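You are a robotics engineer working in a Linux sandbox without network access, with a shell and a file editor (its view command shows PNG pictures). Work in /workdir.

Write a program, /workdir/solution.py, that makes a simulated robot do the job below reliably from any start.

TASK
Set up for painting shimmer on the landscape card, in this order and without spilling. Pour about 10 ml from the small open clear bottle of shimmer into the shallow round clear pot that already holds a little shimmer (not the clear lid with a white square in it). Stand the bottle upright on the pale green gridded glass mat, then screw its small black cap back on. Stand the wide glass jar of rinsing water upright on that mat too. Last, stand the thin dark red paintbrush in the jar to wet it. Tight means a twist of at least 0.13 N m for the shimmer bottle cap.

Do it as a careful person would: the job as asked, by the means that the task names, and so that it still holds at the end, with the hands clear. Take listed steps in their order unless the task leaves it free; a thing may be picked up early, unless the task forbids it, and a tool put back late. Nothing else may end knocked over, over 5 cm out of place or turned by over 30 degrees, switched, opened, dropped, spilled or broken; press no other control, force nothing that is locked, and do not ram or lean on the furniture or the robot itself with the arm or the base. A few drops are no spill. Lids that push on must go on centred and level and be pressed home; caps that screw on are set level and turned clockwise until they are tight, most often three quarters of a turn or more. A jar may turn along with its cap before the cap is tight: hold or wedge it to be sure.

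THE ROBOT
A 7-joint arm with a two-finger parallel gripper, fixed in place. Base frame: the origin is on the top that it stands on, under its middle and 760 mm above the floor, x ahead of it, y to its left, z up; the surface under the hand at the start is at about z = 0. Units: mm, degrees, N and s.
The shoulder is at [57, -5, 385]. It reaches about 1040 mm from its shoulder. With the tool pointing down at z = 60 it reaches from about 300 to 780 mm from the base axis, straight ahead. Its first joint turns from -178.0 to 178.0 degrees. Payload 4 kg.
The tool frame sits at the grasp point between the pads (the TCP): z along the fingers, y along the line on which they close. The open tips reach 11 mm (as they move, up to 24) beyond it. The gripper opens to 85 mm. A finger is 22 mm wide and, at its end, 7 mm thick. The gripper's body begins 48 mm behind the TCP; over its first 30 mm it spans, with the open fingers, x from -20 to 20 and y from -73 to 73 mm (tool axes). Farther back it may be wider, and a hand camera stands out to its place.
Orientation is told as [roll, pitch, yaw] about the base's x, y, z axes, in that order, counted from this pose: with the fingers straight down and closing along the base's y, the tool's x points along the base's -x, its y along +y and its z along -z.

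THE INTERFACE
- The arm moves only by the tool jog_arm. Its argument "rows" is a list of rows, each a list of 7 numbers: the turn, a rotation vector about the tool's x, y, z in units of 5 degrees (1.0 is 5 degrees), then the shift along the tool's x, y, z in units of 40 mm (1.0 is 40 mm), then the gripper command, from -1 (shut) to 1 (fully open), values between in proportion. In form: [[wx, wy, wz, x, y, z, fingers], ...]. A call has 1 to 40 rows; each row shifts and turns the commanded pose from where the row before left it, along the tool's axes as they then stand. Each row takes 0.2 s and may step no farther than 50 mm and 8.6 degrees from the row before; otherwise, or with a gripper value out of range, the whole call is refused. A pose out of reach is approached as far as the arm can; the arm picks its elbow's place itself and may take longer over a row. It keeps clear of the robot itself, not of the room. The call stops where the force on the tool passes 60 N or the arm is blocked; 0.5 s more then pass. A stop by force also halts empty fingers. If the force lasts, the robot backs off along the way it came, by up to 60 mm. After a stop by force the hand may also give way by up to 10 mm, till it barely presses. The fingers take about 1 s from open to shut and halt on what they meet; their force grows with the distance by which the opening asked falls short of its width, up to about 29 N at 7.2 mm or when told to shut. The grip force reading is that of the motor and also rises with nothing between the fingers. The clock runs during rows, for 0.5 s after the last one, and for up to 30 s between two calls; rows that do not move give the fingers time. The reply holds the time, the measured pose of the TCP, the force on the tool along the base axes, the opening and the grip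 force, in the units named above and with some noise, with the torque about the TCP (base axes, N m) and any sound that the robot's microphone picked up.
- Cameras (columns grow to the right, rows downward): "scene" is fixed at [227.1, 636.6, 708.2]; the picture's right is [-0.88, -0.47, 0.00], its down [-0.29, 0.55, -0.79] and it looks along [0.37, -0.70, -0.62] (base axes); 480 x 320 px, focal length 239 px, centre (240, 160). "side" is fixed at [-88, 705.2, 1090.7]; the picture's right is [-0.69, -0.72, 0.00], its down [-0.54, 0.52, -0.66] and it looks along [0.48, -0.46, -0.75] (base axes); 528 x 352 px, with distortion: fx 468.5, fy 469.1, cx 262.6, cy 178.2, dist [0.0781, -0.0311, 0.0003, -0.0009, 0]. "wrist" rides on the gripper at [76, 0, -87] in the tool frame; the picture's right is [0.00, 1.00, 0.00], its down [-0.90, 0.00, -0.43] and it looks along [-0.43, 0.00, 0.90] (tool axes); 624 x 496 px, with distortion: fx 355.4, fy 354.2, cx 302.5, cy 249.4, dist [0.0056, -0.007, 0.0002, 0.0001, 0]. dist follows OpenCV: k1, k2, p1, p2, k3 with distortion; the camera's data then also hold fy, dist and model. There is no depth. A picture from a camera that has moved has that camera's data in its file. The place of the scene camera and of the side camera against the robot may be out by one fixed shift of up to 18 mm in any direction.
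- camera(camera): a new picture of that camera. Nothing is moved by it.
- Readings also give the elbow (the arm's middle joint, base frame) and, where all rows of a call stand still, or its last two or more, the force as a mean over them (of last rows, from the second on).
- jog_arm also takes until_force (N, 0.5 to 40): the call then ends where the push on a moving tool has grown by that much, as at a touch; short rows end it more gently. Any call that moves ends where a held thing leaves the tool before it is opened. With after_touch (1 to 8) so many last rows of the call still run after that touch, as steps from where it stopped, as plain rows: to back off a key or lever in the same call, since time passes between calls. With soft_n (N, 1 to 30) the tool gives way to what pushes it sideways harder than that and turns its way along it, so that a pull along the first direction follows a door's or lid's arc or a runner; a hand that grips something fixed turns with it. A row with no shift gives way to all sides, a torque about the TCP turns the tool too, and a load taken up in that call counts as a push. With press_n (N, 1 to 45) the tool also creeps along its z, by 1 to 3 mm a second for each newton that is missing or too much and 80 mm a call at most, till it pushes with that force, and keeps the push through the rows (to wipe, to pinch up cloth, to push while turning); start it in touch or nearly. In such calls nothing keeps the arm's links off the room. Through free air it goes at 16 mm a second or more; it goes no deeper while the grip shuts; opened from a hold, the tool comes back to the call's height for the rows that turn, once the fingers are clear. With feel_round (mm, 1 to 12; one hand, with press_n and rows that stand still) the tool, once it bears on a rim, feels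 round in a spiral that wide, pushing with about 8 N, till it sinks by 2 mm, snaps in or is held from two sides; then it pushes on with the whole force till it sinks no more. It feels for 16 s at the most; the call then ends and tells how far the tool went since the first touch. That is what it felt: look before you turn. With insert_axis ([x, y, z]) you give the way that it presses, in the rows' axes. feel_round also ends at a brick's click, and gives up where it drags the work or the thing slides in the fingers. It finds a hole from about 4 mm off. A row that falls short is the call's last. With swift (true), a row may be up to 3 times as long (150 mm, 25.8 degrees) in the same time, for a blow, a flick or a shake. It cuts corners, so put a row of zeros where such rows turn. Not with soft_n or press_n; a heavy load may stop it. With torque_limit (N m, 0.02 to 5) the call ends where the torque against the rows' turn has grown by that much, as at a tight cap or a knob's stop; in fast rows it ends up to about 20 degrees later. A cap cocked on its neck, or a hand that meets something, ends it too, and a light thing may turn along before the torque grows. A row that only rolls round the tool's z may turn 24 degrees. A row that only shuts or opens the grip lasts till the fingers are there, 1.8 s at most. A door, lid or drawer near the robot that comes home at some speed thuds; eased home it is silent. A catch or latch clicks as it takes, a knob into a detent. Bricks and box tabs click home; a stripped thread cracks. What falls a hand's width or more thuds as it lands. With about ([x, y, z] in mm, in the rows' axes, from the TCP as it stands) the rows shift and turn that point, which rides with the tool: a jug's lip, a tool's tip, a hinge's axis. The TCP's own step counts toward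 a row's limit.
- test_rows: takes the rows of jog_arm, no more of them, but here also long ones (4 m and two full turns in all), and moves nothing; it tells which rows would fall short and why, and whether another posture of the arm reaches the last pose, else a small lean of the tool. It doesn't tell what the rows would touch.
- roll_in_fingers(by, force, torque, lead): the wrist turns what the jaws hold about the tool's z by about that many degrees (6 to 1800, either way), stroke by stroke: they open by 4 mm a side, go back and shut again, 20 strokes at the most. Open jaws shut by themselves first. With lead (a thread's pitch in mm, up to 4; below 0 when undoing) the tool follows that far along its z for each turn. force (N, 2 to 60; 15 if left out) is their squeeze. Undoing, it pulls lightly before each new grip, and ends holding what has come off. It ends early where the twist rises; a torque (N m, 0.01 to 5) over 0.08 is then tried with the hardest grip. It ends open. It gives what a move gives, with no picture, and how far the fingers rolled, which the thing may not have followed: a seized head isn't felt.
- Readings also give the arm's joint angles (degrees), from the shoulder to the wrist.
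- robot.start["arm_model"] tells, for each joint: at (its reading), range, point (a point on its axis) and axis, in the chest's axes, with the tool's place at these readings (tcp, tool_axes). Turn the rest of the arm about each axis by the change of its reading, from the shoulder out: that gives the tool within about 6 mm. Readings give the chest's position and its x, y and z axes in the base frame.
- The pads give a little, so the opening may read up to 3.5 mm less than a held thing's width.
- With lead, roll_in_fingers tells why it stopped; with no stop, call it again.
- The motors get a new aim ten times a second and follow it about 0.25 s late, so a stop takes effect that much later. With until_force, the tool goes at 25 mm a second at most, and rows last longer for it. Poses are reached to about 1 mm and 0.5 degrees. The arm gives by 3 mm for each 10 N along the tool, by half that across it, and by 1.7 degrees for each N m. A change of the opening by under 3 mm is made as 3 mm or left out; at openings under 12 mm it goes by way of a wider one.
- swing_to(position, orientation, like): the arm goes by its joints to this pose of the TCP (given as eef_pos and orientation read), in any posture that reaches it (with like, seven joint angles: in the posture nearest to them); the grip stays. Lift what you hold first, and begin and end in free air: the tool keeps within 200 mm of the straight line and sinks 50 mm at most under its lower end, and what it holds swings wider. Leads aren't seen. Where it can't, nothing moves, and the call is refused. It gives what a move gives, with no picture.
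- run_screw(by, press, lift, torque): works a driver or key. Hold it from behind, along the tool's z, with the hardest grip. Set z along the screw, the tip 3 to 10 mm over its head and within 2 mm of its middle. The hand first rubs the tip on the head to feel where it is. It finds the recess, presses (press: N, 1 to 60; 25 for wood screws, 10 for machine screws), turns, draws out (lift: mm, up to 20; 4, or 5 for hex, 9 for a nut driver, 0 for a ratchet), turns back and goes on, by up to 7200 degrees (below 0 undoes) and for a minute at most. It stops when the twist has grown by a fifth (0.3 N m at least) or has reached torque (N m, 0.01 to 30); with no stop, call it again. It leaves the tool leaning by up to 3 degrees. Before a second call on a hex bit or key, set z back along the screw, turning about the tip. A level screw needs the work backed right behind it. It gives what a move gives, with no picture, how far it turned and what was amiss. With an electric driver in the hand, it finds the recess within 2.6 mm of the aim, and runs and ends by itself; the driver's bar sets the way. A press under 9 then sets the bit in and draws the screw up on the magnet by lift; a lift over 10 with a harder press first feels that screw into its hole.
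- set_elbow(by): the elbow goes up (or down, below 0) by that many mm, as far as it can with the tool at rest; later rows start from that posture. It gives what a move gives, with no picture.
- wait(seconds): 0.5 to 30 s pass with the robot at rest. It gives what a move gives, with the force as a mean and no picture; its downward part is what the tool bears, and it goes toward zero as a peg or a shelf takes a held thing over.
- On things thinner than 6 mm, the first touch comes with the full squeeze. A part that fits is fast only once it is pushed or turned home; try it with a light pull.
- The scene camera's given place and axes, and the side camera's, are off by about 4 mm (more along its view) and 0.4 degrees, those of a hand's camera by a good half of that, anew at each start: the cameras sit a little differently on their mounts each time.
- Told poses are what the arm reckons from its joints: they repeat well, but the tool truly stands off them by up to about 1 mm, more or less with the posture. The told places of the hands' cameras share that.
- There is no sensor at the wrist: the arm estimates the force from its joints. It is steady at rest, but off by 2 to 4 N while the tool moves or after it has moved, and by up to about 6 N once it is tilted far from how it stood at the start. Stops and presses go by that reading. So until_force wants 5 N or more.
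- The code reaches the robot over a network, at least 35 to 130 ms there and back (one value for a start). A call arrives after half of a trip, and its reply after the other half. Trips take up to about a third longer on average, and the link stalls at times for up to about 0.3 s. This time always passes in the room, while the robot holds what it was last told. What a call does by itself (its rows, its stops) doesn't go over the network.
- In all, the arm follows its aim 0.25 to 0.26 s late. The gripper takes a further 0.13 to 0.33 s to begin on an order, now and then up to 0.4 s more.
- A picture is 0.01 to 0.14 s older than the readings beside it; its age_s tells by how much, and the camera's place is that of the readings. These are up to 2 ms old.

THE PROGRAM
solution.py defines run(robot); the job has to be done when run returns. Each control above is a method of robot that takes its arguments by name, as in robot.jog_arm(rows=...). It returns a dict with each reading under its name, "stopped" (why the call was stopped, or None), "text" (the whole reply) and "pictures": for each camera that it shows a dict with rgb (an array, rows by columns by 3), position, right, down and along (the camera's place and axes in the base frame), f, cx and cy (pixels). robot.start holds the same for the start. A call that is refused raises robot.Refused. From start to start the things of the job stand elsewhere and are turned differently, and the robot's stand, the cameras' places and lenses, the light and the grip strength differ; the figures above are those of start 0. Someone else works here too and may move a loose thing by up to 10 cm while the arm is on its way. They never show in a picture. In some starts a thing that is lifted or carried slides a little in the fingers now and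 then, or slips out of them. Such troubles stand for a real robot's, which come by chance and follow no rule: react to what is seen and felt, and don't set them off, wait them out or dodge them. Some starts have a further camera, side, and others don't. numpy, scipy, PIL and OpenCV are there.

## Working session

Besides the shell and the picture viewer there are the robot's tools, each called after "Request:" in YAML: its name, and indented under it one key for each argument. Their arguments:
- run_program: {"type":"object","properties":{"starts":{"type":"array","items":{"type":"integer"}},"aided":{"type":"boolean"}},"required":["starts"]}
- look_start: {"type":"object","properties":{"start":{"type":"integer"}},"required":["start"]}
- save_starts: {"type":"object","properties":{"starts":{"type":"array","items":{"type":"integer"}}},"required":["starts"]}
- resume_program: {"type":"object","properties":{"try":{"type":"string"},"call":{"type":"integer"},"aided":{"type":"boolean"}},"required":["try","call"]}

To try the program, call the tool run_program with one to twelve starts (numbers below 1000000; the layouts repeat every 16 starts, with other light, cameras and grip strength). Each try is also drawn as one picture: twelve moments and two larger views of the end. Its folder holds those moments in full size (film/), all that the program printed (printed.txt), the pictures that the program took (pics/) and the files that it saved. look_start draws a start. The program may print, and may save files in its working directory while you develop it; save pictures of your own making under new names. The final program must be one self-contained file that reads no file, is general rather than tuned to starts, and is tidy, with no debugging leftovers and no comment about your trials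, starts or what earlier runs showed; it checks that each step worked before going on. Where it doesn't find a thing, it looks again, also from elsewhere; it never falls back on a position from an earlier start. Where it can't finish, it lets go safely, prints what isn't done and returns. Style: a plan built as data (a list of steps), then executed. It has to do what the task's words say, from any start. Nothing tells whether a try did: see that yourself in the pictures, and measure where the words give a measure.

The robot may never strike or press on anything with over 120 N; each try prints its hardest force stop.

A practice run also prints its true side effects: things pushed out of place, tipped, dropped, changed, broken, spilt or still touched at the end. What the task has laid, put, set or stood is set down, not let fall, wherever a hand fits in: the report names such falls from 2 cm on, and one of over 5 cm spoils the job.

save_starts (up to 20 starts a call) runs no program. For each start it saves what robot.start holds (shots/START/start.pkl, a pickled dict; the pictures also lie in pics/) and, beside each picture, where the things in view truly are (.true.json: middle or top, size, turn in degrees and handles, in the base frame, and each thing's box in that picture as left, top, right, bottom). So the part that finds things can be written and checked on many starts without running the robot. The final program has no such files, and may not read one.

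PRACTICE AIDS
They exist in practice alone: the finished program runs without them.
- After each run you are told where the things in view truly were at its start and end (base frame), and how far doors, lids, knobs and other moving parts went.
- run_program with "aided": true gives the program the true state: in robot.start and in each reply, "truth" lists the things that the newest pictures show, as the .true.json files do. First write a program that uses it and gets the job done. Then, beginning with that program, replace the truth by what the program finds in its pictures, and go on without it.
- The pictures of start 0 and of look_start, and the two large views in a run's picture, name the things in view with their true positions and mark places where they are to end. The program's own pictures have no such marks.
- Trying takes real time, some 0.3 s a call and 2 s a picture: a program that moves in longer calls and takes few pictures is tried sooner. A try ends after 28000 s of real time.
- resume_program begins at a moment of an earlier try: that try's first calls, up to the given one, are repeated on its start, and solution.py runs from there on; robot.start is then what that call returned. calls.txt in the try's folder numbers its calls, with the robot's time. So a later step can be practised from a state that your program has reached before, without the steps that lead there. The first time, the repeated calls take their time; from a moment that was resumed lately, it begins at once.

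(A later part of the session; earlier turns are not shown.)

```bash
cd /workdir && cat src/g_steps.py
```

```text
# ---------------------------------------------------------------- the job

DOSE, SHORTFALL, SETTLING, REGRIPS = 10.0, 1.5, 10.0, 3
LEVEL_PER_ML = 1000 / (np.pi * BORE ** 2)
CAP_BORE, CAP_SEAT, THREAD_SINK, CAP_GRIP = 9.7, 66.0, 3.0, 25.5
HOOK_TILT, HOOK_DEPTH = 22.0, 2.3


def tilt_for(level):
    """The tilt at which the bottle keeps back shimmer up to this level."""
    return float(np.interp(level, [8.0, 16.0, 22.5, 33.3, 52.0], [98.0, 90.2, 86.0, 80.0, 68.5]))


def pouring_pose(bottle, pot, heading, tilt):
    """The bottle tilted towards a heading, just clear of the pot: upright it is beside it, and then its lip comes over it."""
    pose = frame(pot.foot - np.interp(tilt, [0, 55], [66, 6]) * along(heading), turn(heading * UP) @ turn([0, tilt, 0]))
    pose = pose @ frame([-bottle.radius_at(bottle.height), 0, -bottle.height])
    shell = placed(pose, bottle.shell())
    under = pot.foot[2] + np.interp(apart(shell, pot.foot) - pot.radius, [8, 20], [pot.height, 4])
    return shifted(pose, (np.max(under - shell[:, 2]) + 11) * UP)


def hooked(rim, tilt, side, z):
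    """The cap over the bottle's rim, tipped about one edge of its mouth; `side` and `z` shift that edge."""
    return rim @ frame([0, CAP_BORE + side, z], turn([-tilt, 0, 0])) @ frame([0, -CAP_BORE, 0])


def brush_pose(brush, jar, heading, lean, tip):
    """The brush with its bristles at `tip` (ahead, up) from the jar's foot, leaning towards the heading."""
    pose = frame(jar.foot + tip[0] * along(heading) + tip[1] * UP, turn(heading * UP) @ turn([0, lean - 90, 0]))
    return pose @ frame([brush.length / 2, 0, 0])


class Job(Bench):
    """The steps of the task, and the checks that tell whether each is done."""

    def __init__(self, robot):
        super().__init__(robot)
        self.level = self.level_wanted = self.level_aimed = None
        self.poured = self.cap_seated = self.cap_tight = False
        self.regrips = 0

    def surveyed(self):
        return self.pilot.desk is not None

    def on_mat(self, thing):
        self.find(thing)
        return self.desk.mat.inside(thing.foot) > thing.radius

    # The shimmer

    def dose_poured(self):
        """Reads the level in the bottle, and tells whether it has gone down by the dose since it was first read.

        After a pour that fell short, the next one aims a little lower.
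        """
        self.find(self.bottle)
        self.level = liquid_level(self.bottle.shots, self.bottle.foot)
        if self.level is None:
            self.level = liquid_level(self.close_views(self.bottle, (200, 290)), self.bottle.foot)
        if self.level is None:
            raise Trouble("the level of the shimmer cannot be seen")
        if self.level_wanted is None:
            self.level_wanted = self.level_aimed = self.level - DOSE * LEVEL_PER_ML
        if self.poured:
            self.level_aimed -= 0.6 * min(self.level - self.level_wanted, 2.5)
            self.poured = False
        self.note("level", self.level, "poured", DOSE - (self.level - self.level_wanted) / LEVEL_PER_ML)
        return self.level - self.level_wanted < SHORTFALL * LEVEL_PER_ML

    def pours(self):
        outward, last = heading_of(self.pot.foot - self.desk.base), tilt_for(self.level_aimed) + 3
        for heading in sorted(outward + np.arange(-150, 151, 30), key=lambda h: abs(wrap(h - self.bottle.heading))):
            yield [pouring_pose(self.bottle, self.pot, heading, tilt) for tilt in (0, 30, 55, 70, last)]

    def take_bottle(self, goals):
        self.reach_for(self.bottle, functools.partial(side_grips, height=32, leans=(55, 45, 63)), 65, goals)
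        self.shut_on(self.bottle)

    def pour(self):
        """Tilts the bottle to where it keeps back just what is to stay in it, lets it run, and stands it down again."""
        bottle, pot, arm = self.bottle, self.pot, self.arm
        self.find(pot)
        self.take_bottle(self.pours)
        gripped = self.shoot()
        heading = heading_of(self.bring(self.pours, pot)[0][:3, 0])

        def tilt_to(last, swivel):
            now = np.degrees(np.arccos(min(1.0, (arm.pose @ self.grasp)[2, 2])))
            tilts = np.linspace(now, last, int(abs(last - now) / swivel) + 2)[1:]
            arm.move(*(self.tool_for(pouring_pose(bottle, pot, heading, tilt)) for tilt in tilts))
            self.check_hold()

        def check_grip():
            if self.regrips < REGRIPS and neck_moved(gripped, self.shoot(), self.grasp):
                self.regrips += 1
                raise Setback("the bottle has slid in the fingers")
            self.note("neck", DEBUG[-1])

        check_grip()
        try:
            tilt_to(50.0, 3.5)
            check_grip()
            tilt_to(tilt_for(self.level) - 6, 3.5)
            tilt_to(tilt_for(self.level_aimed), 0.6)
            self.note("tilt", tilt_for(self.level_aimed), np.degrees(np.arccos((arm.pose @ self.grasp)[2, 2])))
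            arm.wait(SETTLING)
            self.poured = True
        finally:
            if self.holding:
                tilt_to(0.0, 3.5)
        self.check_hold()
        bottle.heading = heading
        self.set_down(self.stands(bottle, pot.foot))

    def bottle_on_mat(self):
        return self.on_mat(self.bottle)

    def stand_bottle(self):
        self.take_bottle(lambda: self.stands(self.bottle, self.bottle.foot))
        self.set_down(self.stands(self.bottle, self.bottle.foot))

    # The cap

    def cap_places(self):
        for swing in (0, 60, -60, 120, -120, 180):
            rim = frame(self.bottle.foot + self.bottle.height * UP, turn((self.cap.heading + swing) * UP))
            yield [rim @ frame([-28, 0, 16]), hooked(rim, 0, 0, 16), hooked(rim, HOOK_TILT, 0, 16)]

    def seat_cap(self):
        """Lowers the cap over the neck. If it lands on the rim, hooks one side of it over the neck and levels it there."""
        bottle, cap, arm = self.bottle, self.cap, self.arm
        self.find(bottle)
        self.reach_for(cap, cap_grips, 50, self.cap_places)
        self.shut_on(cap)
        level = self.bring(self.cap_places, bottle)[0][:3, :3]
        bottle.shots = None

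        def tool(ahead, *hook):
            return self.tool_for(hooked(frame(bottle.foot + bottle.height * UP, level) @ frame([ahead, 0, 0]), *hook))

        try:
            arm.move(tool(0, 0, 0, 14), step=6)
            arm.feel(tool(0, 0, 0, -22), 1.5)
            for ahead in (0, 2.2, -2.2, 0, 4, -4, None):
                if self.cap_went_over():
                    cap.foot, self.held, self.cap_seated = (arm.pose @ self.grasp)[:3, 3], None, True
                    return arm.grip(45)
                if ahead is None:
                    raise Setback("the cap did not go over the neck")
                arm.jog(route(arm.aim, [raised(arm.aim, tool(ahead, 0, 0, 7)[2, 3]), tool(ahead, HOOK_TILT, 3, 3)], 6, 4))
                hook = [tool(ahead, tilt, side, -HOOK_DEPTH) for tilt, side in ((HOOK_TILT, 3), (HOOK_TILT, -2), (0, -2))]
                arm.jog(route(arm.aim, hook, 1.5, 3))
                arm.feel(tool(ahead / 2, 0, 0, -22), 1.5)
        except Setback:
            arm.jog(route(arm.aim, [shifted(arm.aim, 24 * UP)], 6))
            raise

    def cap_went_over(self):
        """Whether the held cap rests over the neck rather than on the rim; corrects the grasp to suit.

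        The cap may have slid in the fingers, upwards most easily, so the height felt is weighed against its picture.
        """
        self.check_hold()
        shot, felt, guesses = self.shoot(), self.arm.pose @ self.grasp, []
        for height in (CAP_SEAT, self.bottle.height):
            rise = self.bottle.foot[2] + height - felt[2, 3]
            slide = cap_slide(shot, shifted(felt, rise * UP))
            guesses.append((np.hypot(slide / 1.5, max(rise / 5, -rise / 1.5)), height, slide, rise))
        self.note("cap", (felt[:3, 3] - self.bottle.foot).round(1), np.round(guesses, 1).tolist())
        _, height, slide, rise = min(guesses)
        self.grasp = self.grasp @ frame([slide, 0, rise])
        return height == CAP_SEAT

    def screw_cap(self):
        """Runs the cap down its thread, while bearing on the bottle so that it stays still, and then tightens it."""
        bottle, cap, arm = self.bottle, self.cap, self.arm
        bottle.shots, self.opening = None, 45.0
        for strokes in (2, 1):
            arm.grip(45)
            arm.move(hand_pose(at_height(cap.foot, bottle.foot[2] + CAP_SEAT + CAP_GRIP), heading_of(arm.aim[:3, 0])), step=15)
            arm.wind_up()
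            shot, heading = self.shoot(), heading_of(arm.aim[:3, 0])
            self.note("cap off", cap_slide(shot, frame(cap.foot, turn(heading * UP))))
            cap.foot = cap.foot + np.clip(cap_slide(shot, frame(cap.foot, turn(heading * UP))), -3, 3) * along(heading)
            arm.move(hand_pose(at_height(cap.foot, arm.aim[2, 3]), heading))
            arm.grip(0)
            if not -3.5 < arm.gap - 2 * cap.radius < 1:
                raise Setback("the cap does not sit level on the bottle")
            for _ in range(strokes):
                arm.press(12, 150)
            arm.ease()
            cap.foot = at_height(arm.pose[:3, 3], bottle.foot[2] + CAP_SEAT - THREAD_SINK)
        arm.grip(45)
        arm.move(shifted(arm.aim, 22 * UP), step=10)
        arm.wind_up()
        tight = self.tighten_cap()
        self.opening = arm.opening
        self.let_go()
        if not tight:
            raise Setback("the cap is not tight yet")
        bottle.foot, cap.foot = at_height(cap.foot, bottle.foot[2]), None
        bottle.height, self.cap_tight = CAP_SEAT - THREAD_SINK + cap.height, True

    def tighten_cap(self):
        """Twists the cap's top under the fingertips, pressing so hard that the mat holds the bottle until it is tight.

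        Tells whether it came to that: the cap is down, and the bottle turns along.
        """
        arm, tight = self.arm, False
        arm.grip(12)
        touched = arm.feel(shifted(arm.aim, -18 * UP))
        self.note("cap top", arm.pose[2, 3] - self.bottle.foot[2], arm.gap)
        if touched and abs(arm.pose[2, 3] - fingertip(0) - self.cap.foot[2] - self.cap.height) < 2.2:
            arm.press(20)
            arm.press(44)
            arm.press(44, 40, 4)
            shots = [self.shoot()]
            while not tight and len(shots) < 4:
                arm.press(44, 40, 4)
                shots.append(self.shoot())
                tight = turned_along(*shots[-2:], at_height(arm.pose[:3, 3], self.bottle.foot[2]))
                self.note("tight", tight, np.round(DEBUG[-1], 2), arm.gap)
            arm.press(20)
            arm.ease()
        arm.jog(route(arm.aim, [backed(arm.aim, 10)], 5))
        return tight

    def cap_on_neck(self):
        return self.cap_seated

    def bottle_closed(self):
        if self.cap_tight and not self.on_mat(self.bottle):
            raise Trouble("the bottle has left the mat")
        return self.cap_tight

    # The jar and the brush

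    def jar_on_mat(self):
        return self.on_mat(self.jar)

    def stand_jar(self):
        jar = self.jar
        grips = functools.partial(side_grips, height=53, leans=(35, 20, -20, 48, -35, 60))
        self.reach_for(jar, grips, 85, lambda: self.stands(jar, jar.foot))
        self.shut_on(jar)
        self.set_down(self.stands(jar, jar.foot))

    def dip(self, heading):
        """Level short of the jar, upright over it, down into it, and leaning on its rim."""
        return [brush_pose(self.brush, self.jar, heading, lean, tip)
                for lean, tip in ((90, (-178, 96)), (14, (-8, 104)), (14, (-8, 30)), (27, (-8, 7)))]

    def dips(self):
        outward = heading_of(self.jar.foot - self.desk.base)
        return [self.dip(outward + swing) for swing in (0, 30, -30, 60, -60, 90, -90, 120, -120)]

    def wet_brush(self):
        brush, jar, arm = self.brush, self.jar, self.arm
        self.find(brush)
        self.handle.foot = None
        self.find(jar)
        self.reach_for(brush, brush_grips, 22, self.dips)
        arm.feel(shifted(arm.aim, -7 * UP))
        arm.move(shifted(arm.pose, 0.5 * UP))
        self.shut_on(brush)
        _, upright, lowered, leaning = map(self.tool_for, self.dip(heading_of(self.bring(self.dips, jar)[0][:3, 0])))
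        arm.move(upright, step=12, swivel=5)
        self.check_hold()
        try:
            arm.move(lowered, step=10)
            arm.move(leaning, step=4, swivel=2)
        except Setback:
            arm.jog(route(arm.aim, [lowered, upright], 10, 4))
            raise
        arm.grip(22)
        self.opening, self.handle.foot = 30.0, jar.foot
        self.let_go()

    def brush_in_jar(self):
        """Looks for the handle over the jar's rim, from farther off than usual so as to keep clear of it."""
        if self.handle.foot is None:
            return False
        shots = self.close_views(self.jar, (330, 400))
        return self.spot(self.jar, shots, self.jar.foot, 30) and leans_in_jar(shots, self.desk, self.jar.foot)

    def note(self, *a):
        pass


ATTEMPTS = 7

PLAN = [
    ("look over the desk", Job.survey, Job.surveyed),
    ("pour about 10 ml of shimmer into the pot", Job.pour, Job.dose_poured),
    ("stand the bottle on the mat", Job.stand_bottle, Job.bottle_on_mat),
    ("set the cap on the bottle", Job.seat_cap, Job.cap_on_neck),
    ("screw the cap tight", Job.screw_cap, Job.bottle_closed),
    ("stand the jar on the mat", Job.stand_jar, Job.jar_on_mat),
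    ("stand the brush in the jar", Job.wet_brush, Job.brush_in_jar),
]


def perform(job, action, done):
    """Carries out a step until its check passes, freeing the hand after each setback."""
    for attempt in range(ATTEMPTS + 1):
        try:
            if done(job):
                return
            if attempt < ATTEMPTS:
                action(job)
        except Setback as setback:
            print(f"Setback: {setback}.")
            job.recover()
    raise Trouble(f"it did not work in {ATTEMPTS} attempts")


def run(robot):
    job = Job(robot)
    for number, (name, action, done) in enumerate(PLAN):
        try:
            perform(job, action, done)
        except Exception as trouble:
                job.recover()
            print(f"Could not {name}: {trouble}.")
            print("Not done:", "; ".join(step[0] for step in PLAN[number:]))
            return
        print(f"Done: {name}.")
```

```bash
cd /workdir && cat src/b_shots.py src/c_desk.py src/d_pilot.py
```

```text
# ---------------------------------------------------------------- pictures

MAT_SIDE, MAT_TOP = 356.0, 5.0
LENS = np.array([76.0, 0.0, -87.0])
LENS_TILT = 25.4


def lattice(centre, half, cell, z=0.0):
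    """A level square grid of points; rows run along y and columns along x."""
    ticks = cell * np.arange(-round(half / cell), round(half / cell) + 1)
    x, y = np.meshgrid(centre[0] + ticks, centre[1] + ticks)
    return np.dstack([x, y, np.full_like(x, z)])


def blurred(image, sigma):
    return cv2.GaussianBlur(np.asarray(image, np.float32), (0, 0), sigma)


def disc(radius):
    return cv2.getStructuringElement(cv2.MORPH_ELLIPSE, (2 * round(radius) + 1,) * 2)


class Shot:
    """A picture with its camera. `tones` holds log brightness, green over red, and green over blue."""

    def __init__(self, picture, tool=None, gap=None):
        self.rgb = np.ascontiguousarray(picture["rgb"])
        self.told = frame(picture["position"], np.column_stack([picture[k] for k in ("right", "down", "along")]))
        if tool is not None:
            self.told[:3, 3] = placed(tool, LENS)
        self.camera, self.tool = self.told, tool
        self.focal = np.array([picture["f"], picture.get("fy", picture["f"])])
        self.middle = np.array([picture["cx"], picture["cy"]])
        self.dist = np.array(picture.get("dist", np.zeros(5)), float)
        red, green, blue = np.log(self.rgb.astype(np.float32) + 6).transpose(2, 0, 1)
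        self.tones = np.dstack([(red + green + blue) / 3, green - red, green - blue])
        self.clear = np.ones(self.rgb.shape[:2], np.uint8)
        if tool is not None:
            for box in hand_boxes(gap)[:5]:
                self.hide(placed(tool, np.stack(np.meshgrid(*(box + [-3, 3])), -1).reshape(-1, 3)))

    @property
    def eye(self):
        return self.camera[:3, 3]

    def hide(self, points):
        """Leaves out the part of the picture that these points enclose."""
        seen = (points - self.eye) @ self.camera[:3, :3]
        pixels = seen[:, :2] / np.maximum(seen[:, 2:], 2.0) * self.focal + self.middle
        cv2.fillConvexPoly(self.clear, cv2.convexHull(pixels.astype(np.int32)), 0)

    def sight(self, pixel):
        """The line of sight through a pixel, in the camera's axes."""
        bent = (np.asarray(pixel) - self.middle) / self.focal
        return unit(np.r_[cv2.undistortPoints(bent.reshape(1, 1, 2), np.eye(3), self.dist).ravel(), 1.0])

    def project(self, points):
        seen = (points - self.eye) @ self.camera[:3, :3]
        x, y = np.moveaxis(seen[..., :2] / np.maximum(seen[..., 2:], 1e-3), -1, 0)
        rr = np.minimum(x * x + y * y, 3.0)
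        k1, k2, p1, p2, k3 = self.dist
        gain = 1 + rr * (k1 + rr * (k2 + rr * k3))
        bent = np.stack([x * gain + 2 * p1 * x * y + p2 * (rr + 2 * x * x),
                         y * gain + 2 * p2 * x * y + p1 * (rr + 2 * y * y)], -1)
        return np.where((rr < 3.0)[..., None], bent * self.focal + self.middle, -99.0)

    def sample(self, points, image=None):
        """The tones (or another image) at a 2D array of points, and which of them are in view."""
        pixels = self.project(points).astype(np.float32)
        values = cv2.remap(self.tones if image is None else image, pixels, None, cv2.INTER_LINEAR,
                           borderMode=cv2.BORDER_REPLICATE)
        return values, cv2.remap(self.clear, pixels, None, cv2.INTER_NEAREST) > 0


@dataclass
class Mat:
    centre: np.ndarray
    heading: float

    def inside(self, points):
        """How far points lie within the mat's outline (below 0 outside)."""
        local = (np.asarray(points) - self.centre) @ turn(self.heading * UP)
        return MAT_SIDE / 2 - np.abs(local[..., :2]).max(-1)

    def floor(self, point):
        """Height of the surface under a point."""
        return MAT_TOP if self.inside(point) > 0 else 0.0


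def find_mat(shots, around, reach):
    """The pale square on the dark desk, or None."""
    cell = 5.0
    grid = lattice(around, reach, cell, MAT_TOP)
    slopes, count = np.zeros(grid.shape[:2] + (2,), np.float32), np.zeros(grid.shape[:2], np.float32)
    for shot in shots:
        tones, seen = shot.sample(grid)
        seen = cv2.erode(seen.astype(np.uint8), disc(3))
        slope = np.dstack(np.gradient(blurred(tones[..., 0], 2.0))[::-1])
        slopes += seen[..., None] * slope / (np.linalg.norm(slope, axis=2, keepdims=True) + 0.06)
        count += seen
    slopes /= np.maximum(count, 1)[..., None]
    half = int(0.72 * MAT_SIDE / cell)
    run = np.linspace(-0.45, 0.45, 64)[:, None] * MAT_SIDE
    best, found = 0.25, None
    for heading in np.arange(0.0, 90.0, 2.0):
        kernel = np.zeros((2 * half + 1, 2 * half + 1, 2), np.float32)
        for side in heading + np.arange(0, 360, 90):
            edge = np.rint((along(side) * MAT_SIDE / 2 + run * along(side + 90)) / cell).astype(int) + half
            np.add.at(kernel, (edge[:, 1], edge[:, 0]), -along(side)[:2] / (4 * len(run)))
        score = sum(cv2.filter2D(slopes[..., k], -1, kernel[..., k], borderType=cv2.BORDER_CONSTANT) for k in (0, 1))
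        if score.max() > best:
            best, found = score.max(), Mat(grid.reshape(-1, 3)[score.argmax()], heading)
    return found


def viewing_poses(target, azimuth, slant, distance):
    """The two hand poses that show the target, clear of the fingers, from this far off along this line of sight."""
    eye = target - distance * (along(azimuth) * np.sin(np.radians(slant)) - UP * np.cos(np.radians(slant)))
    poses = [hand_pose(eye, azimuth + 180, LENS_TILT / 2 - slant), hand_pose(eye, azimuth, LENS_TILT / 2 + slant)]
    return [pose @ frame(-LENS) for pose in poses]


def feature_crossings(shots):
    """A function of the camera mount's correction: by how much the sight lines to matched features miss each other."""
    sift = cv2.SIFT_create(1200, contrastThreshold=0.02, enable_precise_upscale=True)
    sights, looks = [], []
    for shot in shots:
        features, look = sift.detectAndCompute(cv2.cvtColor(shot.rgb, cv2.COLOR_RGB2GRAY), shot.clear)
        sights.append([shot.sight(feature.pt) for feature in features])
        looks.append(look)
    matches = [(i, j, sights[i][best.queryIdx], sights[j][best.trainIdx])
               for i, j in itertools.combinations([k for k, seen in enumerate(sights) if len(seen) > 1], 2)
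               if np.linalg.norm(shots[i].eye - shots[j].eye) > 60
               for best, second in cv2.BFMatcher().knnMatch(looks[i], looks[j], k=2)
               if best.distance < 0.7 * second.distance]
    if len(matches) < 30:
        return lambda mount: np.zeros(1)
    first, second, first_sight, second_sight = map(np.array, zip(*matches))
    told = np.array([shot.told for shot in shots])

    def crossings(mount):
        cameras = told @ mount
        a = np.einsum("nij,nj->ni", cameras[first, :3, :3], first_sight)
        b = np.einsum("nij,nj->ni", cameras[second, :3, :3], second_sight)
        base, normal = cameras[second, :3, 3] - cameras[first, :3, 3], np.cross(a, b)
        depth = (np.cross(base, b) * normal).sum(1) / (normal * normal).sum(1)
        return (base * unit(normal)).sum(1), cameras[first, 2, 3] + depth * a[:, 2]

    miss, height = crossings(np.eye(4))
    sound = (np.abs(miss) < 15) & (height > -20) & (height < 100)
    _, pair, counts = np.unique(first * len(shots) + second, return_inverse=True, return_counts=True)
    DEBUG.append((crossings, sound))
    return lambda mount: (crossings(mount)[0] / np.sqrt(counts[pair] + 8))[sound]


HAND_EDGES = (((-10.8, 42.55, 5.0), (-10.8, 42.55, -20.0)), ((6.0, 42.55, 10.8), (-6.0, 42.55, 10.8)),
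              ((5.0, 57.4, -16.0), (5.0, 57.4, -9.0)), ((5.0, 67.5, -31.6), (5.0, 64.5, -30.6)))


def camera_mount(shots):
    """The correction to the wrist camera's told place that suits the open hand's outline and the desk's features."""
    crossings, lens = feature_crossings(shots), shots[0]
    image = blurred(np.mean([np.minimum(shot.tones[..., 0], 4.5) for shot in shots], 0), 0.8)
    ends = np.array(HAND_EDGES)
    ends = np.concatenate([ends, ends[:, ::-1] * [1, -1, 1]])
    points = placed(lens.tool, np.linspace(ends[:, 0], ends[:, 1], 8, axis=1))

    def mount(fix):
        return frame(fix[:3], turn(fix[3:]))

    def pixels(fix):
        lens.camera = lens.told @ mount(fix)
        return lens.project(points)

    fix = np.zeros(6)
    for reach in (24, 8, 3):
        start, ticks = pixels(fix), np.arange(-reach, reach, 0.1)
        normals = unit(start[:, -1:] - start[:, :1])[..., ::-1] * [-1, 1]
        lines = (start[:, :, None] + ticks[:, None] * normals[:, :, None]).reshape(-1, len(ticks), 2).astype(np.float32)
        slope = ndimage.gaussian_filter1d(cv2.remap(image, lines, None, cv2.INTER_LINEAR, borderMode=cv2.BORDER_REPLICATE), 6, order=1)
        offsets, sharp = ticks[slope.argmax(1)].reshape(start.shape[:2]), slope.max(1) > 0.006

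        def misses(fix):
            outline = ((pixels(fix) - start) * normals).sum(2) - offsets
            return np.r_[outline.ravel()[sharp], crossings(mount(fix)), fix[:3] / 2.5, fix[3:] / 0.25]

        fix = optimize.least_squares(misses, fix, loss="soft_l1").x
    DEBUG.append((((pixels(fix) - start) * normals).sum(2) - offsets, sharp, start + offsets[..., None] * normals))
    return mount(fix)
# ---------------------------------------------------------------- the desk and what stands on it

CELL = 4.0
LOW, TALLEST = 24.0, 112.0
STAND = np.array([[-115.0, -150.0, 0.0], [125.0, 220.0, 105.0]])


@dataclass(eq=False)
class Round:
    """An upright round thing. `foot` is the middle of its base; `taper` lists (height, radius) pairs.

    `shots` holds close pictures of it for as long as it has not been touched since.
    """
    name: str
    radius: float
    height: float
    looks: "Looks" = None
    taper: tuple = ()
    foot: np.ndarray = None
    heading: float = 0.0
    shots: list = None

    @property
    def pose(self):
        return frame(self.foot, turn(self.heading * UP))

    def radius_at(self, z):
        return np.interp(z, *zip((0, self.radius), *self.taper))

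    def shell(self, margin=0.0):
        """Points on its surface, in its own frame."""
        ring = along(np.arange(0, 360, 15.0))
        return np.concatenate([(self.radius_at(z) + margin) * ring + z * UP for z in np.linspace(0, self.height + margin, 15)])

    def distance(self, points):
        return np.maximum(apart(points, self.foot) - self.radius, points[..., 2] - self.foot[2] - self.height)


@dataclass(eq=False)
class Brush:
    """`foot` is its middle as it lies, and `heading` leads from the bristles to the end of the handle."""
    name: str
    radius: float
    length: float
    foot: np.ndarray = None
    heading: float = 0.0
    shots: list = None

    @property
    def pose(self):
        return frame(self.foot + self.radius * UP, turn(self.heading * UP))

    def shell(self, margin=0.0):
        line = np.linspace(-1, 1, 19)[:, None] * [self.length / 2 + margin, 0, 0]
        return np.concatenate([line + [0, side * (self.radius + margin), 0] for side in (-1, 1)])

    def distance(self, points):
        local = placed(np.linalg.inv(self.pose), points)
        local[..., 0] -= np.clip(local[..., 0], -self.length / 2, self.length / 2)
        return np.linalg.norm(local, axis=-1) - self.radius


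class Desk:
    """The heights of what stands on the desk, and the desk's outline, beyond which there may be a wall."""

    def __init__(self, shots, mat, base):
        self.mat, self.base = mat, base
        self.grid = lattice(mat.centre, 680, CELL)
        self.inside = mat.inside(self.grid)
        views = [shot.sample(self.grid) for shot in shots]
        self.mat_tone, self.desk_tone = (np.median(np.concatenate([tones[seen & where] for tones, seen in views]), 0)
                                         for where in (self.inside > 15, np.abs(self.inside + 80) < 60))
        self.views = []
        self.bare, self.seen = np.zeros((2, *self.inside.shape), bool)
        self.depth = self.covered = self.heights = self.air = None

    def cell(self, points):
        return (np.asarray(points)[..., :2] - self.grid[0, 0, :2]) / CELL

    def index(self, points):
        """The rows and columns of the cells under these points."""
        return tuple(np.moveaxis(np.clip(np.rint(self.cell(points)).astype(int), 0, len(self.grid) - 1), -1, 0)[::-1])

    def lookup(self, layer, points):
        return layer[self.index(points)]

    def add(self, shot, things):
        """Notes where a picture shows the bare desk or mat, and what the things of the job hide in it."""
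        tones, seen = shot.sample(self.grid, blurred(shot.tones, 1.5))
        from_desk, from_mat = tones - self.desk_tone, tones - self.mat_tone
        desk = (np.abs(from_desk[..., 1]) < 0.06) & (np.abs(from_desk[..., 2]) < 0.07)
        mat = (from_mat[..., 1] > -0.04) & (np.abs(from_mat[..., 2]) < 0.06)
        bare = ndimage.binary_opening(np.where(self.inside > -12, mat, desk) & seen, disc(1))
        explained = np.zeros(bare.shape, np.uint8)
        for thing in things:
            shell = placed(thing.pose, thing.shell(5))
            shadow = shot.eye + (shell - shot.eye) * shot.eye[2] / (shot.eye[2] - shell[:, 2:])
            cv2.fillConvexPoly(explained, cv2.convexHull(np.rint(self.cell(shadow)).astype(np.int32)), 1)
        self.views.append((shot.eye, bare, seen & ~bare & (explained == 0)))
        self.bare |= bare
        self.seen |= seen

    def carve(self, things):
        """Maps the space that no picture sees through. Where it hides no bare ground, it counts as low."""
        parts, _ = ndimage.label(ndimage.binary_opening(self.bare, disc(2)) | (self.inside > -20))
        reach = (parts == parts[self.inside > 0][0]) | (apart(self.grid, self.base) < 400)
        for thing in things:
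            reach |= thing.distance(self.grid) < 10
        top = cv2.fillConvexPoly(np.zeros(reach.shape, np.uint8), cv2.convexHull(np.argwhere(reach.T).astype(np.int32)), 1)
        self.depth = CELL * (ndimage.distance_transform_edt(top) - ndimage.distance_transform_edt(top == 0))
        self.covered = ~self.bare & (self.depth > 0) & (np.any([hidden for *_, hidden in self.views], 0) | ~self.seen)
        fringe = ndimage.binary_dilation(self.covered, disc(1))
        kinds = [(bare + 2 * ndimage.binary_erosion(hidden & ~fringe, disc(1))).astype(np.uint8) for _, bare, hidden in self.views]
        levels = np.arange(0.0, TALLEST + 40, CELL)
        heights, standing = np.zeros(top.shape), self.covered.copy()
        for z in levels[levels <= TALLEST]:
            behind = []
            for (eye, _, _), kind in zip(self.views, kinds):
                scale, (x, y) = eye[2] / (eye[2] - z), self.cell(eye)
                stretch = np.array([[scale, 0, x * (1 - scale)], [0, scale, y * (1 - scale)]])
                behind.append(cv2.warpAffine(kind, stretch, kind.shape, flags=cv2.INTER_NEAREST | cv2.WARP_INVERSE_MAP))
            behind = np.array(behind)
            standing &= ~(behind == 1).any(0)
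            heights[standing & ((behind == 2).any(0) | ((z <= LOW) & (self.inside < -12)))] = z
        self.heights = ndimage.grey_opening(heights, 2)
        self.air = CELL * ndimage.distance_transform_edt(self.heights[..., None] < np.maximum(levels, 1)) - CELL / 2

    def clearance(self, points, things):
        """How near each row of points comes to the wall, the robot's stand, the clutter and the things."""
        z = points[..., 2]
        gaps = np.min([self.lookup(self.depth, points) - 4 - np.maximum(z - 60, 0) / 4,
                       np.maximum(STAND[0] - points, points - STAND[1]).max(-1), apart(points, self.base) - 110], 0)
        low = z < TALLEST + 36
        air = self.air[(*self.index(points[low]), np.maximum(z[low] / CELL, 0).astype(int))]
        gaps[low] = np.min([gaps[low], air, *(thing.distance(points[low]) for thing in things)], 0)
        return np.minimum(gaps.min(-1), 40.0)
# ---------------------------------------------------------------- getting about

CRUISE = 170.0
WRIST_TO_TCP = 310.0
ROOM, MARGIN = 8.0, 4.0


class Pilot:
    """Takes the hand from place to place, changing the arm's posture in free air where that is needed."""

    def __init__(self, arm, things):
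        self.arm, self.chain, self.things = arm, arm.chain, things
        self.desk, self.refused = None, []

    @property
    def bearing(self):
        return heading_of(self.arm.pose[:3, 3] - self.chain.foot if self.chain.lane is None else self.chain.lane)

    def clearance(self, poses, gap, without=None, load=None):
        """How near the hand, with the points of a load, comes to anything at each of these poses."""
        points = hand_points(round(gap)) if load is None else np.vstack([hand_points(round(gap)), load])
        poses = np.asarray(poses)
        points = points @ poses[:, :3, :3].transpose(0, 2, 1) + poses[:, None, :3, 3]
        headroom = np.minimum(self.chain.headroom(points[:, ::9]).min(1), 40.0)
        if self.desk is None:
            return headroom
        others = [thing for thing in self.things if thing is not without and thing.foot is not None]
        return np.minimum(headroom, self.desk.clearance(points, others))

    def passable(self, path, gap, need, without=None, load=None):
        """Whether a path keeps this clearance, or gains it as it leaves a tight start."""
        clearance, places = self.clearance(path, gap, without, load), np.asarray(path)[:, :3, 3]
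        gained = clearance[0] - CELL + np.linalg.norm(places - places[0], axis=1) / 8
        return bool((clearance >= np.minimum(need, gained)).all())

    def hub(self, pose):
        """The same attitude with the wrist drawn in and up, where the hand can swing freely."""
        out, reach = along(self.bearing), WRIST_TO_TCP * pose[:3, 2]
        wrist = self.chain.foot + (380 + 0.8 * max(0.0, -reach @ out)) * out + 560 * UP
        return frame(wrist + reach, pose[:3, :3])

    def over(self, pose):
        """A pose at cruising height from which to come down to this one, drawn back if a wall is near."""
        choices = [raised(backed(pose, back), CRUISE) for back in (0, 40, 80)]
        return next((high for high in choices if self.clearance([high], 85) > 2 * MARGIN), pose)

    def way(self, goal, rate=None, direct=False):
        """A way to the goal as its stops and the postures, the best first, of which to take one first; or None.

        `rate` tells how much room postures at the goal have for what is to follow.
        """
        def rated(q, start, stops):
            path = route(start, stops)
            q, room = self.chain.follow(q, path, ROOM)
            live = room > ROOM
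            if not live.any() or not self.passable([start, *path], 85, MARGIN):
                return np.zeros(len(q))
            if rate:
                room[live] = np.minimum(room[live], rate(q[live]))
            return room

        here, hub = self.arm.pose, self.hub(goal)
        stops = [self.over(here), self.over(goal), goal]
        if rated(self.arm.joints[None], here, stops)[0] > ROOM and self.arm.manages(stops):
            return stops, []
        if direct:
            return None
        postures = self.chain.postures(hub)
        room = rated(postures, hub, stops[1:])
        merit = np.minimum(room, 25) - np.abs(postures - self.arm.joints).max(1) / 60 - np.abs(postures[:, 2]) / 25
        postures = [postures[k] for k in np.argsort(-merit)
                    if room[k] > ROOM and all(np.abs(postures[k] - other).max() > 20 for other in self.refused)]
        return (stops[1:], postures) if postures else None

    def take(self, way):
        stops, postures = way
        if postures:
            self.change_posture(stops, postures)
        self.arm.move(*stops)

    def change_posture(self, stops, postures):
        """Draws the hand in and swings to a posture that suits the stops, by way of a plain one if need be."""
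        arm, hub = self.arm, self.hub(stops[-1])
        arm.jog(route(arm.aim, [self.over(arm.pose), self.hub(arm.pose)]))
        plain = self.hub(hand_pose(np.zeros(3), self.bearing))
        detours = sorted(self.chain.postures(plain), key=lambda q: abs(q[2]))[:2]
        for detour in [None, *detours]:
            if detour is None or arm.swing(plain, detour):
                if any(arm.swing(hub, posture) and arm.manages(stops) for posture in postures[:8]):
                    return
        self.refused += postures[:8]
        raise Setback("the arm found no way to change its posture")

    def visit(self, goals, direct=False):
        """Goes to the first of these poses that can be reached, by preference without a change of posture."""
        goals = [goal for goal in goals if self.clearance([goal], 85) > 3 * MARGIN]
        for plain in (True,) if direct else (True, False):
            for goal in goals:
                way = self.way(goal, direct=plain)
                if way:
                    self.take(way)
                    return True
        return False
```

```bash
cd /workdir && cat src/e_spot.py; cat aided.py; cat tmp/stub.py; cat build.py; cat edit.py
```

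```text
# ---------------------------------------------------------------- telling the things in pictures
#
# The desk and the mat are both green, and the things of the job are not. An edge of a round thing is
# (radius, height, from, to, sign): an arc on either hand, in degrees from the side that faces the camera
# (90 is the outline's flank), across which the picture gets greener outwards (sign 1) or inwards (-1).


def flanks(radius, low, high):
    return [(radius, z, 88, 88, 1) for z in np.arange(low, high, 2.5)]


@dataclass
class Looks:
    """`face` is the inner radius, outer radius and height of a ring that shows `tone`, counted from the desk's, give or take `spread`."""
    edges: tuple
    face: tuple
    tone: tuple
    spread: tuple
    least: float


BOTTLE = Looks(((18.3, 0, 0, 85, 1), (18.6, 42, 95, 130, 1), *flanks(18.8, 2, 45)),
               (0, 10, 24), (0.9, -0.15, -0.03), (0.7, 0.06, 0.09), 0.62)
CAP = Looks(((13.2, 13, 90, 180, 1), (13.0, 4, 0, 90, 1)), (0, 8, 14), (-0.25, -0.16, -0.07), (0.5, 0.07, 0.08), 0.55)
POT = Looks(((33.0, 3, 0, 90, 1), (31.6, 16, 90, 180, 1)), (24, 31, 10), (0.7, -0.12, 0.02), (0.5, 0.035, 0.04), 0.45)
JAR = Looks(((32.8, 72, 90, 180, 1), (33.6, 66, 0, 90, 1), (29.3, 71, 0, 180, -1), (34.7, 2, 0, 85, 1)),
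            (0, 20, 35), (0.35, -0.09, -0.02), (1.5, 0.1, 0.1), 0.38)


def contour(edges, eye):
    """Points on the edges as seen from an eye in the thing's frame, and the directions in which they get greener.

    Points of the left and the right side alternate.
    """
    points, normals = [], []
    for radius, z, first, last, sign in edges:
        flank = np.degrees(np.arccos(min(1.0, radius / np.hypot(*eye[:2]))))
        first, last = np.interp([first, last], [0, 90, 180], [0, flank, 180])
        count = 1 + int(radius * np.radians(last - first) / 2.5)
        arc = first + (last - first) * (np.arange(count) + 0.5) / count
        outward = along(heading_of(eye) + np.outer(arc, [1, -1]).ravel())
        points.append(radius * outward + z * UP)
        normals.append(sign * outward)
    return np.concatenate(points), np.concatenate(normals)


def edge_steps(shot, edges, pose, shifts, width):
    """How clearly a picture shows each edge point (about 1 at best) for each shift of the pose, and which are in view."""
    points, normals = contour(edges, placed(np.linalg.inv(pose), shot.eye))
    image = blurred(shot.tones, max(0.7, 0.5 * width * shot.focal[0] / np.linalg.norm(shot.eye - pose[:3, 3])))
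    (inner, _), (outer, seen) = (shot.sample(placed(pose, points + side * width * normals) + shifts[:, None], image)
                                 for side in (-1, 1))
    brighter, greener, _ = np.moveaxis(outer - inner, 2, 0)
    on_mat = pose[2, 3] > MAT_TOP / 2
    step = greener / 0.04 + np.maximum(brighter, 0) / 0.25 if on_mat else greener / 0.07
    return seen * (np.tanh(step) + 0.25 * np.tanh(np.abs(brighter) / 0.3)), seen


def fit_edges(shots, edges, pose, axes, reach):
    """The pose, shifted along two axes by up to `reach`, that suits the pictures best; and how well both sides do."""
    shots = [shot for shot in shots if shot.sample(placed(pose, contour(edges, np.ones(3) * 99)[0])[None])[1].mean() > 0.2]
    if not shots:
        return pose, 0.0
    for half, cell, width in ((reach, 1.5, 1.6), (2.0, 0.25, 0.8)):
        shifts = lattice((0, 0), half, cell)[..., :2].reshape(-1, 2) @ axes
        steps, seen = (np.hstack(parts) for parts in zip(*(edge_steps(shot, edges, pose, shifts, width) for shot in shots)))
        pose = shifted(pose, shifts[(steps.sum(1) / (seen.sum(1) + 10)).argmax()])
    total, count = 0.0, 0
    for shot in shots:
        steps, seen = (part.reshape(-1, 2) for part in edge_steps(shot, edges, pose, np.zeros((1, 3)), 1.6))
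        total, count = total + steps[seen.all(1)].sum(0).min(), count + seen.all(1).sum()
    return pose, total / max(count, 0.5 * len(steps))


def arc_map(shots, edges, grid, cell):
    """How nearly the pictures show the arcs of a round thing that stands at each point of a grid."""
    total, weight = np.zeros((2, *grid.shape[:2]), np.float32)
    arcs = [edge for edge in edges if edge[3] > edge[2]]
    for shot, (radius, z, first, last, sign) in itertools.product(shots, arcs):
        green, seen = shot.sample(grid + z * UP, blurred(shot.tones[..., 1], 1.0))
        slope = sign * np.dstack(np.gradient(blurred(green, 0.8))[::-1])
        slope *= seen[..., None] / (np.linalg.norm(slope, axis=2, keepdims=True) + 0.012)
        facing = np.degrees(np.arccos(np.clip((unit(slope + 1e-9) * unit((shot.eye - grid)[..., :2] + 1e-9)).sum(2), -1, 1)))
        slope[(facing < first - 10) | (facing > last + 10)] = 0
        offsets = lattice((0, 0), radius + cell, cell)[..., :2] + 1e-9
        ring = np.maximum(1 - np.abs(np.linalg.norm(offsets, axis=2) - radius) / cell, 0)
        total += sum(cv2.filter2D(slope[..., k], -1, ring * unit(offsets)[..., k]) for k in (0, 1))
        weight += cv2.filter2D(seen.astype(np.float32), -1, ring) * (last - first) / 180
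    whole = sum(radius * (last - first) for radius, _, first, last, _ in arcs) * np.pi / 90 / cell
    return total / (weight + 0.5 * whole)


def tone_map(shots, looks, desk_tone, grid, cell):
    """How nearly the best picture shows the tone of a thing that stands at each point of a grid: 0 to 1."""
    inner, outer, z = looks.face
    radii = apart(lattice((0, 0), outer, cell), (0, 0))
    likeness, face = np.zeros(grid.shape[:2]), ((radii >= inner) & (radii <= outer)).astype(np.float32)
    for shot in shots:
        tones, seen = shot.sample(grid + z * UP, blurred(shot.tones, 1.0))
        count = cv2.filter2D(seen.astype(np.float32), -1, face)
        tones = cv2.filter2D(tones * seen[..., None], -1, face) / np.maximum(count, 1)[..., None]
        unlike = (((tones - desk_tone - looks.tone) / looks.spread) ** 2).sum(2)
        likeness = np.maximum(likeness, np.exp(-unlike / 2) * (count > face.sum() / 2))
    return likeness


def find_round(shots, looks, desk, around, reach):
    """The foot of a thing with these looks within reach of a point, or None."""
    cell = 3.0
    grid = lattice(around, reach + 45, cell, MAT_TOP / 2)
    likeness = tone_map(shots, looks, desk.desk_tone, grid, cell)
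    score = arc_map(shots, looks.edges, grid, cell) * likeness * (apart(grid, around) < reach)
    peaks = (score == ndimage.maximum_filter(score, 7)) & (score > 0.03)
    best, found = looks.least * np.interp(reach, [8, 30, 130], [0.7, 0.85, 1.0]), None
    for _, place, like in sorted(zip(-score[peaks], grid[peaks].tolist(), likeness[peaks]))[:6]:
        pose, match = fit_edges(shots, looks.edges, frame(at_height(place, desk.mat.floor(place))), np.eye(3)[:2], 6)
        DEBUG.append((match, like, pose[:3, 3]))
        if match * like > best:
            best, found = match * like, pose[:3, 3]
    return found


DEBUG = []
RED_LENGTH, RED_MIDDLE = 142.0, 18.0
BOTTLE_RADIUS, BOTTLE_HEIGHT, BORE, LABEL_LINE = 18.5, 74.0, 17.2, 40.5


def find_brush(shots, desk, around, reach, z):
    """The middle of the dark red brush, lying at this height, and its heading from the bristles; or None."""
    cell = max(0.6, reach / 350)
    grid = lattice(around, reach + 110, cell, z)
    total, count = np.zeros((*grid.shape[:2], 4), np.float32), np.zeros((*grid.shape[:2], 1), np.float32)
    for shot in shots:
        tones, seen = shot.sample(grid)
        ridge = cv2.morphologyEx(blurred(tones[..., 1], 0.6 / cell), cv2.MORPH_BLACKHAT, disc(7 / cell))
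        total += seen[..., None] * np.dstack([ridge, tones - desk.desk_tone])
        count += seen[..., None]
    ridge, _, green, yellow = np.moveaxis(total / np.maximum(count, 1), 2, 0)
    parts, _ = ndimage.label((ridge > 0.14) & (green < -0.25) & (yellow < 0.15), np.ones((3, 3)))
    for label, box in enumerate(ndimage.find_objects(parts), 1):
        inside = parts[box] == label
        if inside.sum() * cell ** 2 < 250:
            continue
        points, strength = grid[box][inside], ridge[box][inside]
        centre = np.average(points, 0, strength)
        axes = np.linalg.svd((points - centre) * strength[:, None], full_matrices=False)[2]
        run, across = ((points - centre) @ axes[:2].T).T
        middle = centre + (run.max() + run.min()) / 2 * axes[0]
        if abs(np.ptp(run) - RED_LENGTH) < 10 and across.std() < 2.6 and apart(middle, around) < reach + RED_MIDDLE:
            ends = [ferrule_contrast(shots, middle + side * np.ptp(run) / 2 * axes[0], side * axes[0]) for side in (-1, 1)]
            DEBUG.append((np.ptp(run), across.std(), *ends, centre))
            handle = axes[0] * (1 if ends[0] > ends[1] else -1)
            return middle - RED_MIDDLE * handle, heading_of(handle)
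    return None


def ferrule_contrast(shots, end, onward):
    """How clearly a grey ferrule and then dark bristles go on from an end of the red handle."""
    contrast = 0.0
    for first, last, tone, scale in ((3, 20, 1, 0.04), (25, 30, 0, 0.3)):
        line = end + np.arange(first, last, 0.5)[:, None] * onward
        strip = line + np.array([-4.5, -1.0, 0.0, 1.0, 4.5])[:, None, None] * np.cross(UP, onward)
        cuts = [tones[:, seen.all(0), tone] for tones, seen in (shot.sample(strip) for shot in shots)]
        dips = [np.minimum(cut[0], cut[4]) - cut[1:4].mean(0) for cut in cuts]
        contrast += np.tanh(np.median(np.concatenate([*dips, [0.0]])) / scale)
    return contrast


def liquid_level(shots, foot):
    """The height of the shimmer in the standing bottle, or None.

    It is read where the pale surface meets the far wall, against the dark line round the top of the label.
    """
    heights, total = np.arange(8.0, 52.0, 0.1), 0.0
    for shot in shots:
        def wall(radius, zs):
            ring = radius * along(heading_of(foot - shot.eye) + np.linspace(-60, 60, 40))
            return shot.sample(foot + zs[:, None, None] * UP + ring, blurred(shot.tones, 0.7))[0]

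        offsets = np.arange(-6.0, 6.0, 0.1)
        label = wall(-BOTTLE_RADIUS, LABEL_LINE + offsets)[..., 0]
        line = np.tanh((ndimage.grey_closing(label, (35, 1)) - label) / 0.25).mean(1) * np.exp(-offsets ** 2 / 18)
        tones = wall(BORE, heights + offsets[line.argmax()])
        tones[..., 0] = np.minimum(tones[..., 0], np.median(tones[:150, 10:30, 0]) + 0.15)
        brighter, greener, _ = np.moveaxis(20 * ndimage.gaussian_filter1d(tones, 8, 0, order=1), 2, 0)
        total += (np.tanh(np.maximum(-brighter, 0) / 0.25) + np.tanh(np.maximum(greener, 0) / 0.06) / 2).mean(1) / len(shots)
    peaks = (total == ndimage.maximum_filter1d(total, 41)) & (total > max(0.35, 0.7 * total.max()))
    if not peaks.any():
        return None
    return np.average(heights, weights=(np.abs(heights - heights[peaks][0]) < 2.5) * np.maximum(total - 0.7 * total[peaks][0], 0))


def neck_moved(before, after, grasp):
    """Whether the mouth of the held bottle has shifted against the hand between two pictures."""
    slides = np.stack(np.meshgrid(np.arange(-12.0, 12.1, 0.5), 0.0, np.arange(-24.0, 12.1)), -1).reshape(-1, 3)
    mouth = np.arange(6.5, 12.0, 0.15)[:, None, None] * along(np.linspace(60, 300, 30)) + BOTTLE_HEIGHT * UP

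    def edges(shot, slides):
        tones, _ = shot.sample(placed(shot.tool @ grasp, mouth.reshape(-1, 3) + slides[:, None]), blurred(shot.tones[..., 0], 0.8))
        steps = np.tanh(np.abs(np.gradient(tones.reshape(len(slides), *mouth.shape[:2]), axis=1)) / 0.03)
        return unit((steps - steps.mean(1, keepdims=True)).reshape(len(slides), -1) + 1e-9)

    likeness = edges(after, slides) @ edges(before, np.zeros((1, 3)))[0]
    slight = (np.abs(slides) <= [1.5, 0.0, 2.0]).all(1)
    DEBUG.append((slides[likeness.argmax()], likeness[slight].max(), likeness[~slight].max()))
    return likeness[~slight].max() > likeness[slight].max() + 0.01


def cap_slide(shot, pose):
    """By how much the held cap seems to lie beyond this pose along its x, going by its dark lower edge."""
    slides = np.arange(-9.0, 9.0, 0.1)
    points, normals = contour([(12.6, 0.8, 0, 60, 1)], placed(np.linalg.inv(pose), shot.eye))
    inner, outer = (shot.sample(placed(pose, points + slides[:, None, None] * [1, 0, 0] + side * normals),
                                blurred(shot.tones[..., 0], 1.0))[0] for side in (-0.4, 0.4))
    return slides[np.minimum(outer - inner, 1.0).mean(1).argmax()]


def turned_along(before, after, foot):
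    """Whether the bottle's label has followed the camera round between two pictures, rather than stood still."""
    def likeness(*bearings):
        strips = []
        for shot, bearing in zip((before, after), bearings):
            wall = foot + np.arange(10.0, 42.0)[:, None, None] * UP + BOTTLE_RADIUS * along(bearing + np.arange(-40.0, 41.0))
            strip = shot.sample(wall)[0][..., 0]
            strip = np.tanh((blurred(strip, 2) - blurred(strip, 8)) / 0.1)
            strips.append(unit((strip - strip.mean(1, keepdims=True)).ravel()))
        return max(strips[0] @ np.roll(strips[1], shift) for shift in range(-8, 9))

    first, second = (heading_of(shot.eye - foot) for shot in (before, after))
    middle = first + wrap(second - first) / 2
    DEBUG.append((likeness(first, second), likeness(middle, middle)))
    return likeness(first, second) > likeness(middle, middle)


def leans_in_jar(shots, desk, foot):
    """Whether all pictures show the red handle leaning out over the rim of the jar at this foot."""
    headings, leans = (grid.ravel() for grid in np.meshgrid(np.arange(0.0, 360.0, 3.0), np.radians(np.arange(24.0, 46.0, 2.0))))
    ways = along(headings) * np.sin(leans)[:, None] + UP * np.cos(leans)[:, None]
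    lines = (foot + 29 * along(headings) + 75 * UP)[:, None] + np.arange(0.0, 70.0, 2.0)[:, None] * ways[:, None]
    red = [shot.sample(lines, cv2.erode(blurred(shot.tones[..., 1], 1.0), disc(3)))[0] < desk.desk_tone[1] - 0.3 for shot in shots]
    DEBUG.append(np.mean(red, 2).min(0).max())
    return np.mean(red, 2).min(0).max() > 0.7
"development harness: the real program, with logging; truth (if given) is only printed"
from dev import *
import traceback
NAMES={'shimmer bottle':'shimmer bottle','cap':'shimmer bottle cap','shimmer pot':'clear shimmer pot','rinsing jar':'rinsing jar','red paintbrush':'fine red paintbrush'}
class Aided(Job):
    tag='s'
    def shoot(self):
        self.robot.tag=self.tag+':'+sys._getframe(1).f_code.co_name.replace('<listcomp>','view'); shot=super().shoot()
        t=self.held and self.robot.now.get(NAMES[self.held.name])
        if t:
            P=self.arm.pose@self.grasp
            c=placed(P,[0,0,getattr(self.held,'height',0)/2]); print('  HELD',self.held.name,((t['centre']-c)@self.arm.pose[:3,:3]).round(1),t['tilt'],round(np.degrees(np.arccos(min(1,P[2,2])))))
        b,c=self.robot.now.get('shimmer bottle'),self.robot.now.get('shimmer bottle cap')
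        if b and c and self.tag in('screw_cap',): print('  YAW',b['yaw'],(b['yaw']-c['yaw'])%360)
        return shot
    def note(self,*a): print('  NOTE',*[round(float(x),2) if isinstance(x,float) else x for x in a])
    def find(self,thing):
        old=self.tag; self.tag=old+'/'+thing.name.split()[-1]
        try: return super().find(thing)
        finally: self.tag=old
    def spot(self,thing,shots,around,reach):
        DEBUG.clear(); ok=super().spot(thing,shots,around,reach); t=self.robot.truth.get(NAMES[thing.name])
        sc=sorted([round(float(d[0]*d[1]),2) for d in DEBUG],reverse=True)[:2] if isinstance(thing,Round) else ''
        print('  SPOT',thing.name.split()[-1],reach,'ok' if ok else 'MISS',sc,(thing.foot-t['centre'])[:2].round(1) if t and thing.foot is not None else '')
        return ok
    def plan_grip(self,thing,*a):
        t0=time.time(); r=super().plan_grip(thing,*a); print('  PLAN',thing.name,round(time.time()-t0),'s'); return r
    def recover(self):
        traceback.print_exc(file=open('trace.txt','a')); dump(self,f'state_setback{self.robot.n}.pkl'); return super().recover()
def dump(J,name):
    r=J.robot; J.robot=J.arm.robot=None
    try: pickle.dump((J.__dict__,r.truth,r.n),open(name,'wb'))
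    finally: J.robot=J.arm.robot=r
def restore(path,robot=None,cls=None):
    cls=cls or Aided; d,T,n=pickle.load(open(path,'rb')); J=cls.__new__(cls); J.__dict__.update(d)
    if robot is not None:
        robot.truth={**T,**robot.truth}; robot.n=n; robot.last=J.arm.reading
    J.robot=J.arm.robot=robot; J.T=T
    return J
class Tee:
    def __init__(s,f): s.f=f; s.keep=[]
    def write(s,x):
        s.f.write(x)
        if x.startswith('Setback'): s.keep.append(x[:110])
    def flush(s): pass
def go(robot,cls=Aided,only=None):
    r=Spy(robot); out=sys.stdout; sys.stdout=tee=Tee(open('log.txt','w',buffering=1)); log=tee.keep
    J=cls(r)
    for label,step,done in PLAN[:only]:
        J.tag={'survey':'s'}.get(step.__name__,step.__name__); t0=time.time()
        try: perform(J,step,done)
        except Exception as e:
            traceback.print_exc(file=open('trace.txt','a')); log.append(f'FAILED {label} #{r.n} {e!r}'); dump(J,'state_failed.pkl'); break
        log.append(f'{step.__name__} #{r.n} {time.time()-t0:.0f}s'); dump(J,f'state_{step.__name__}.pkl')
    print('; '.join(log)); sys.stdout=out; print('; '.join(log))
import sys
sys.path.insert(0,'/workdir')
from aided import *
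def run(robot): go(robot)
import glob,re
s='\n\n'.join(open(f).read().strip('\n')+'\n' for f in sorted(glob.glob('src/*.py')))
s=s.replace('''
    def note(self, *a):
        pass
''','')
s=''.join(l for l in s.splitlines(True) if 'DEBUG' not in l and 'self.note(' not in l)
s=re.sub(r'\n{4,}','\n\n\n',s)
open('tmp/final.py','w').write(s); compile(s,'final','exec'); print(len(s.splitlines()),'lines; longest',max(map(len,s.splitlines())))
def sub(f,a,b,n=1):
    f={'a':'src/a_geometry.py','b':'src/b_shots.py','c':'src/c_desk.py','d':'src/d_pilot.py','e':'src/e_spot.py','f':'src/f_job.py','g':'src/g_steps.py'}.get(f,f)
    s=open(f).read(); assert s.count(a)==n,(f,a,s.count(a)); open(f,'w').write(s.replace(a,b))
def cut(f,a,b,new):
    "replaces from a up to (not including) b"
    f={'a':'src/a_geometry.py','b':'src/b_shots.py','c':'src/c_desk.py','d':'src/d_pilot.py','e':'src/e_spot.py','f':'src/f_job.py','g':'src/g_steps.py'}.get(f,f)
    s=open(f).read(); assert s.count(a)==1,(f,a,s.count(a)); i=s.index(a); j=s.index(b,i+1) if b else len(s); open(f,'w').write(s[:i]+new+s[j:])
```

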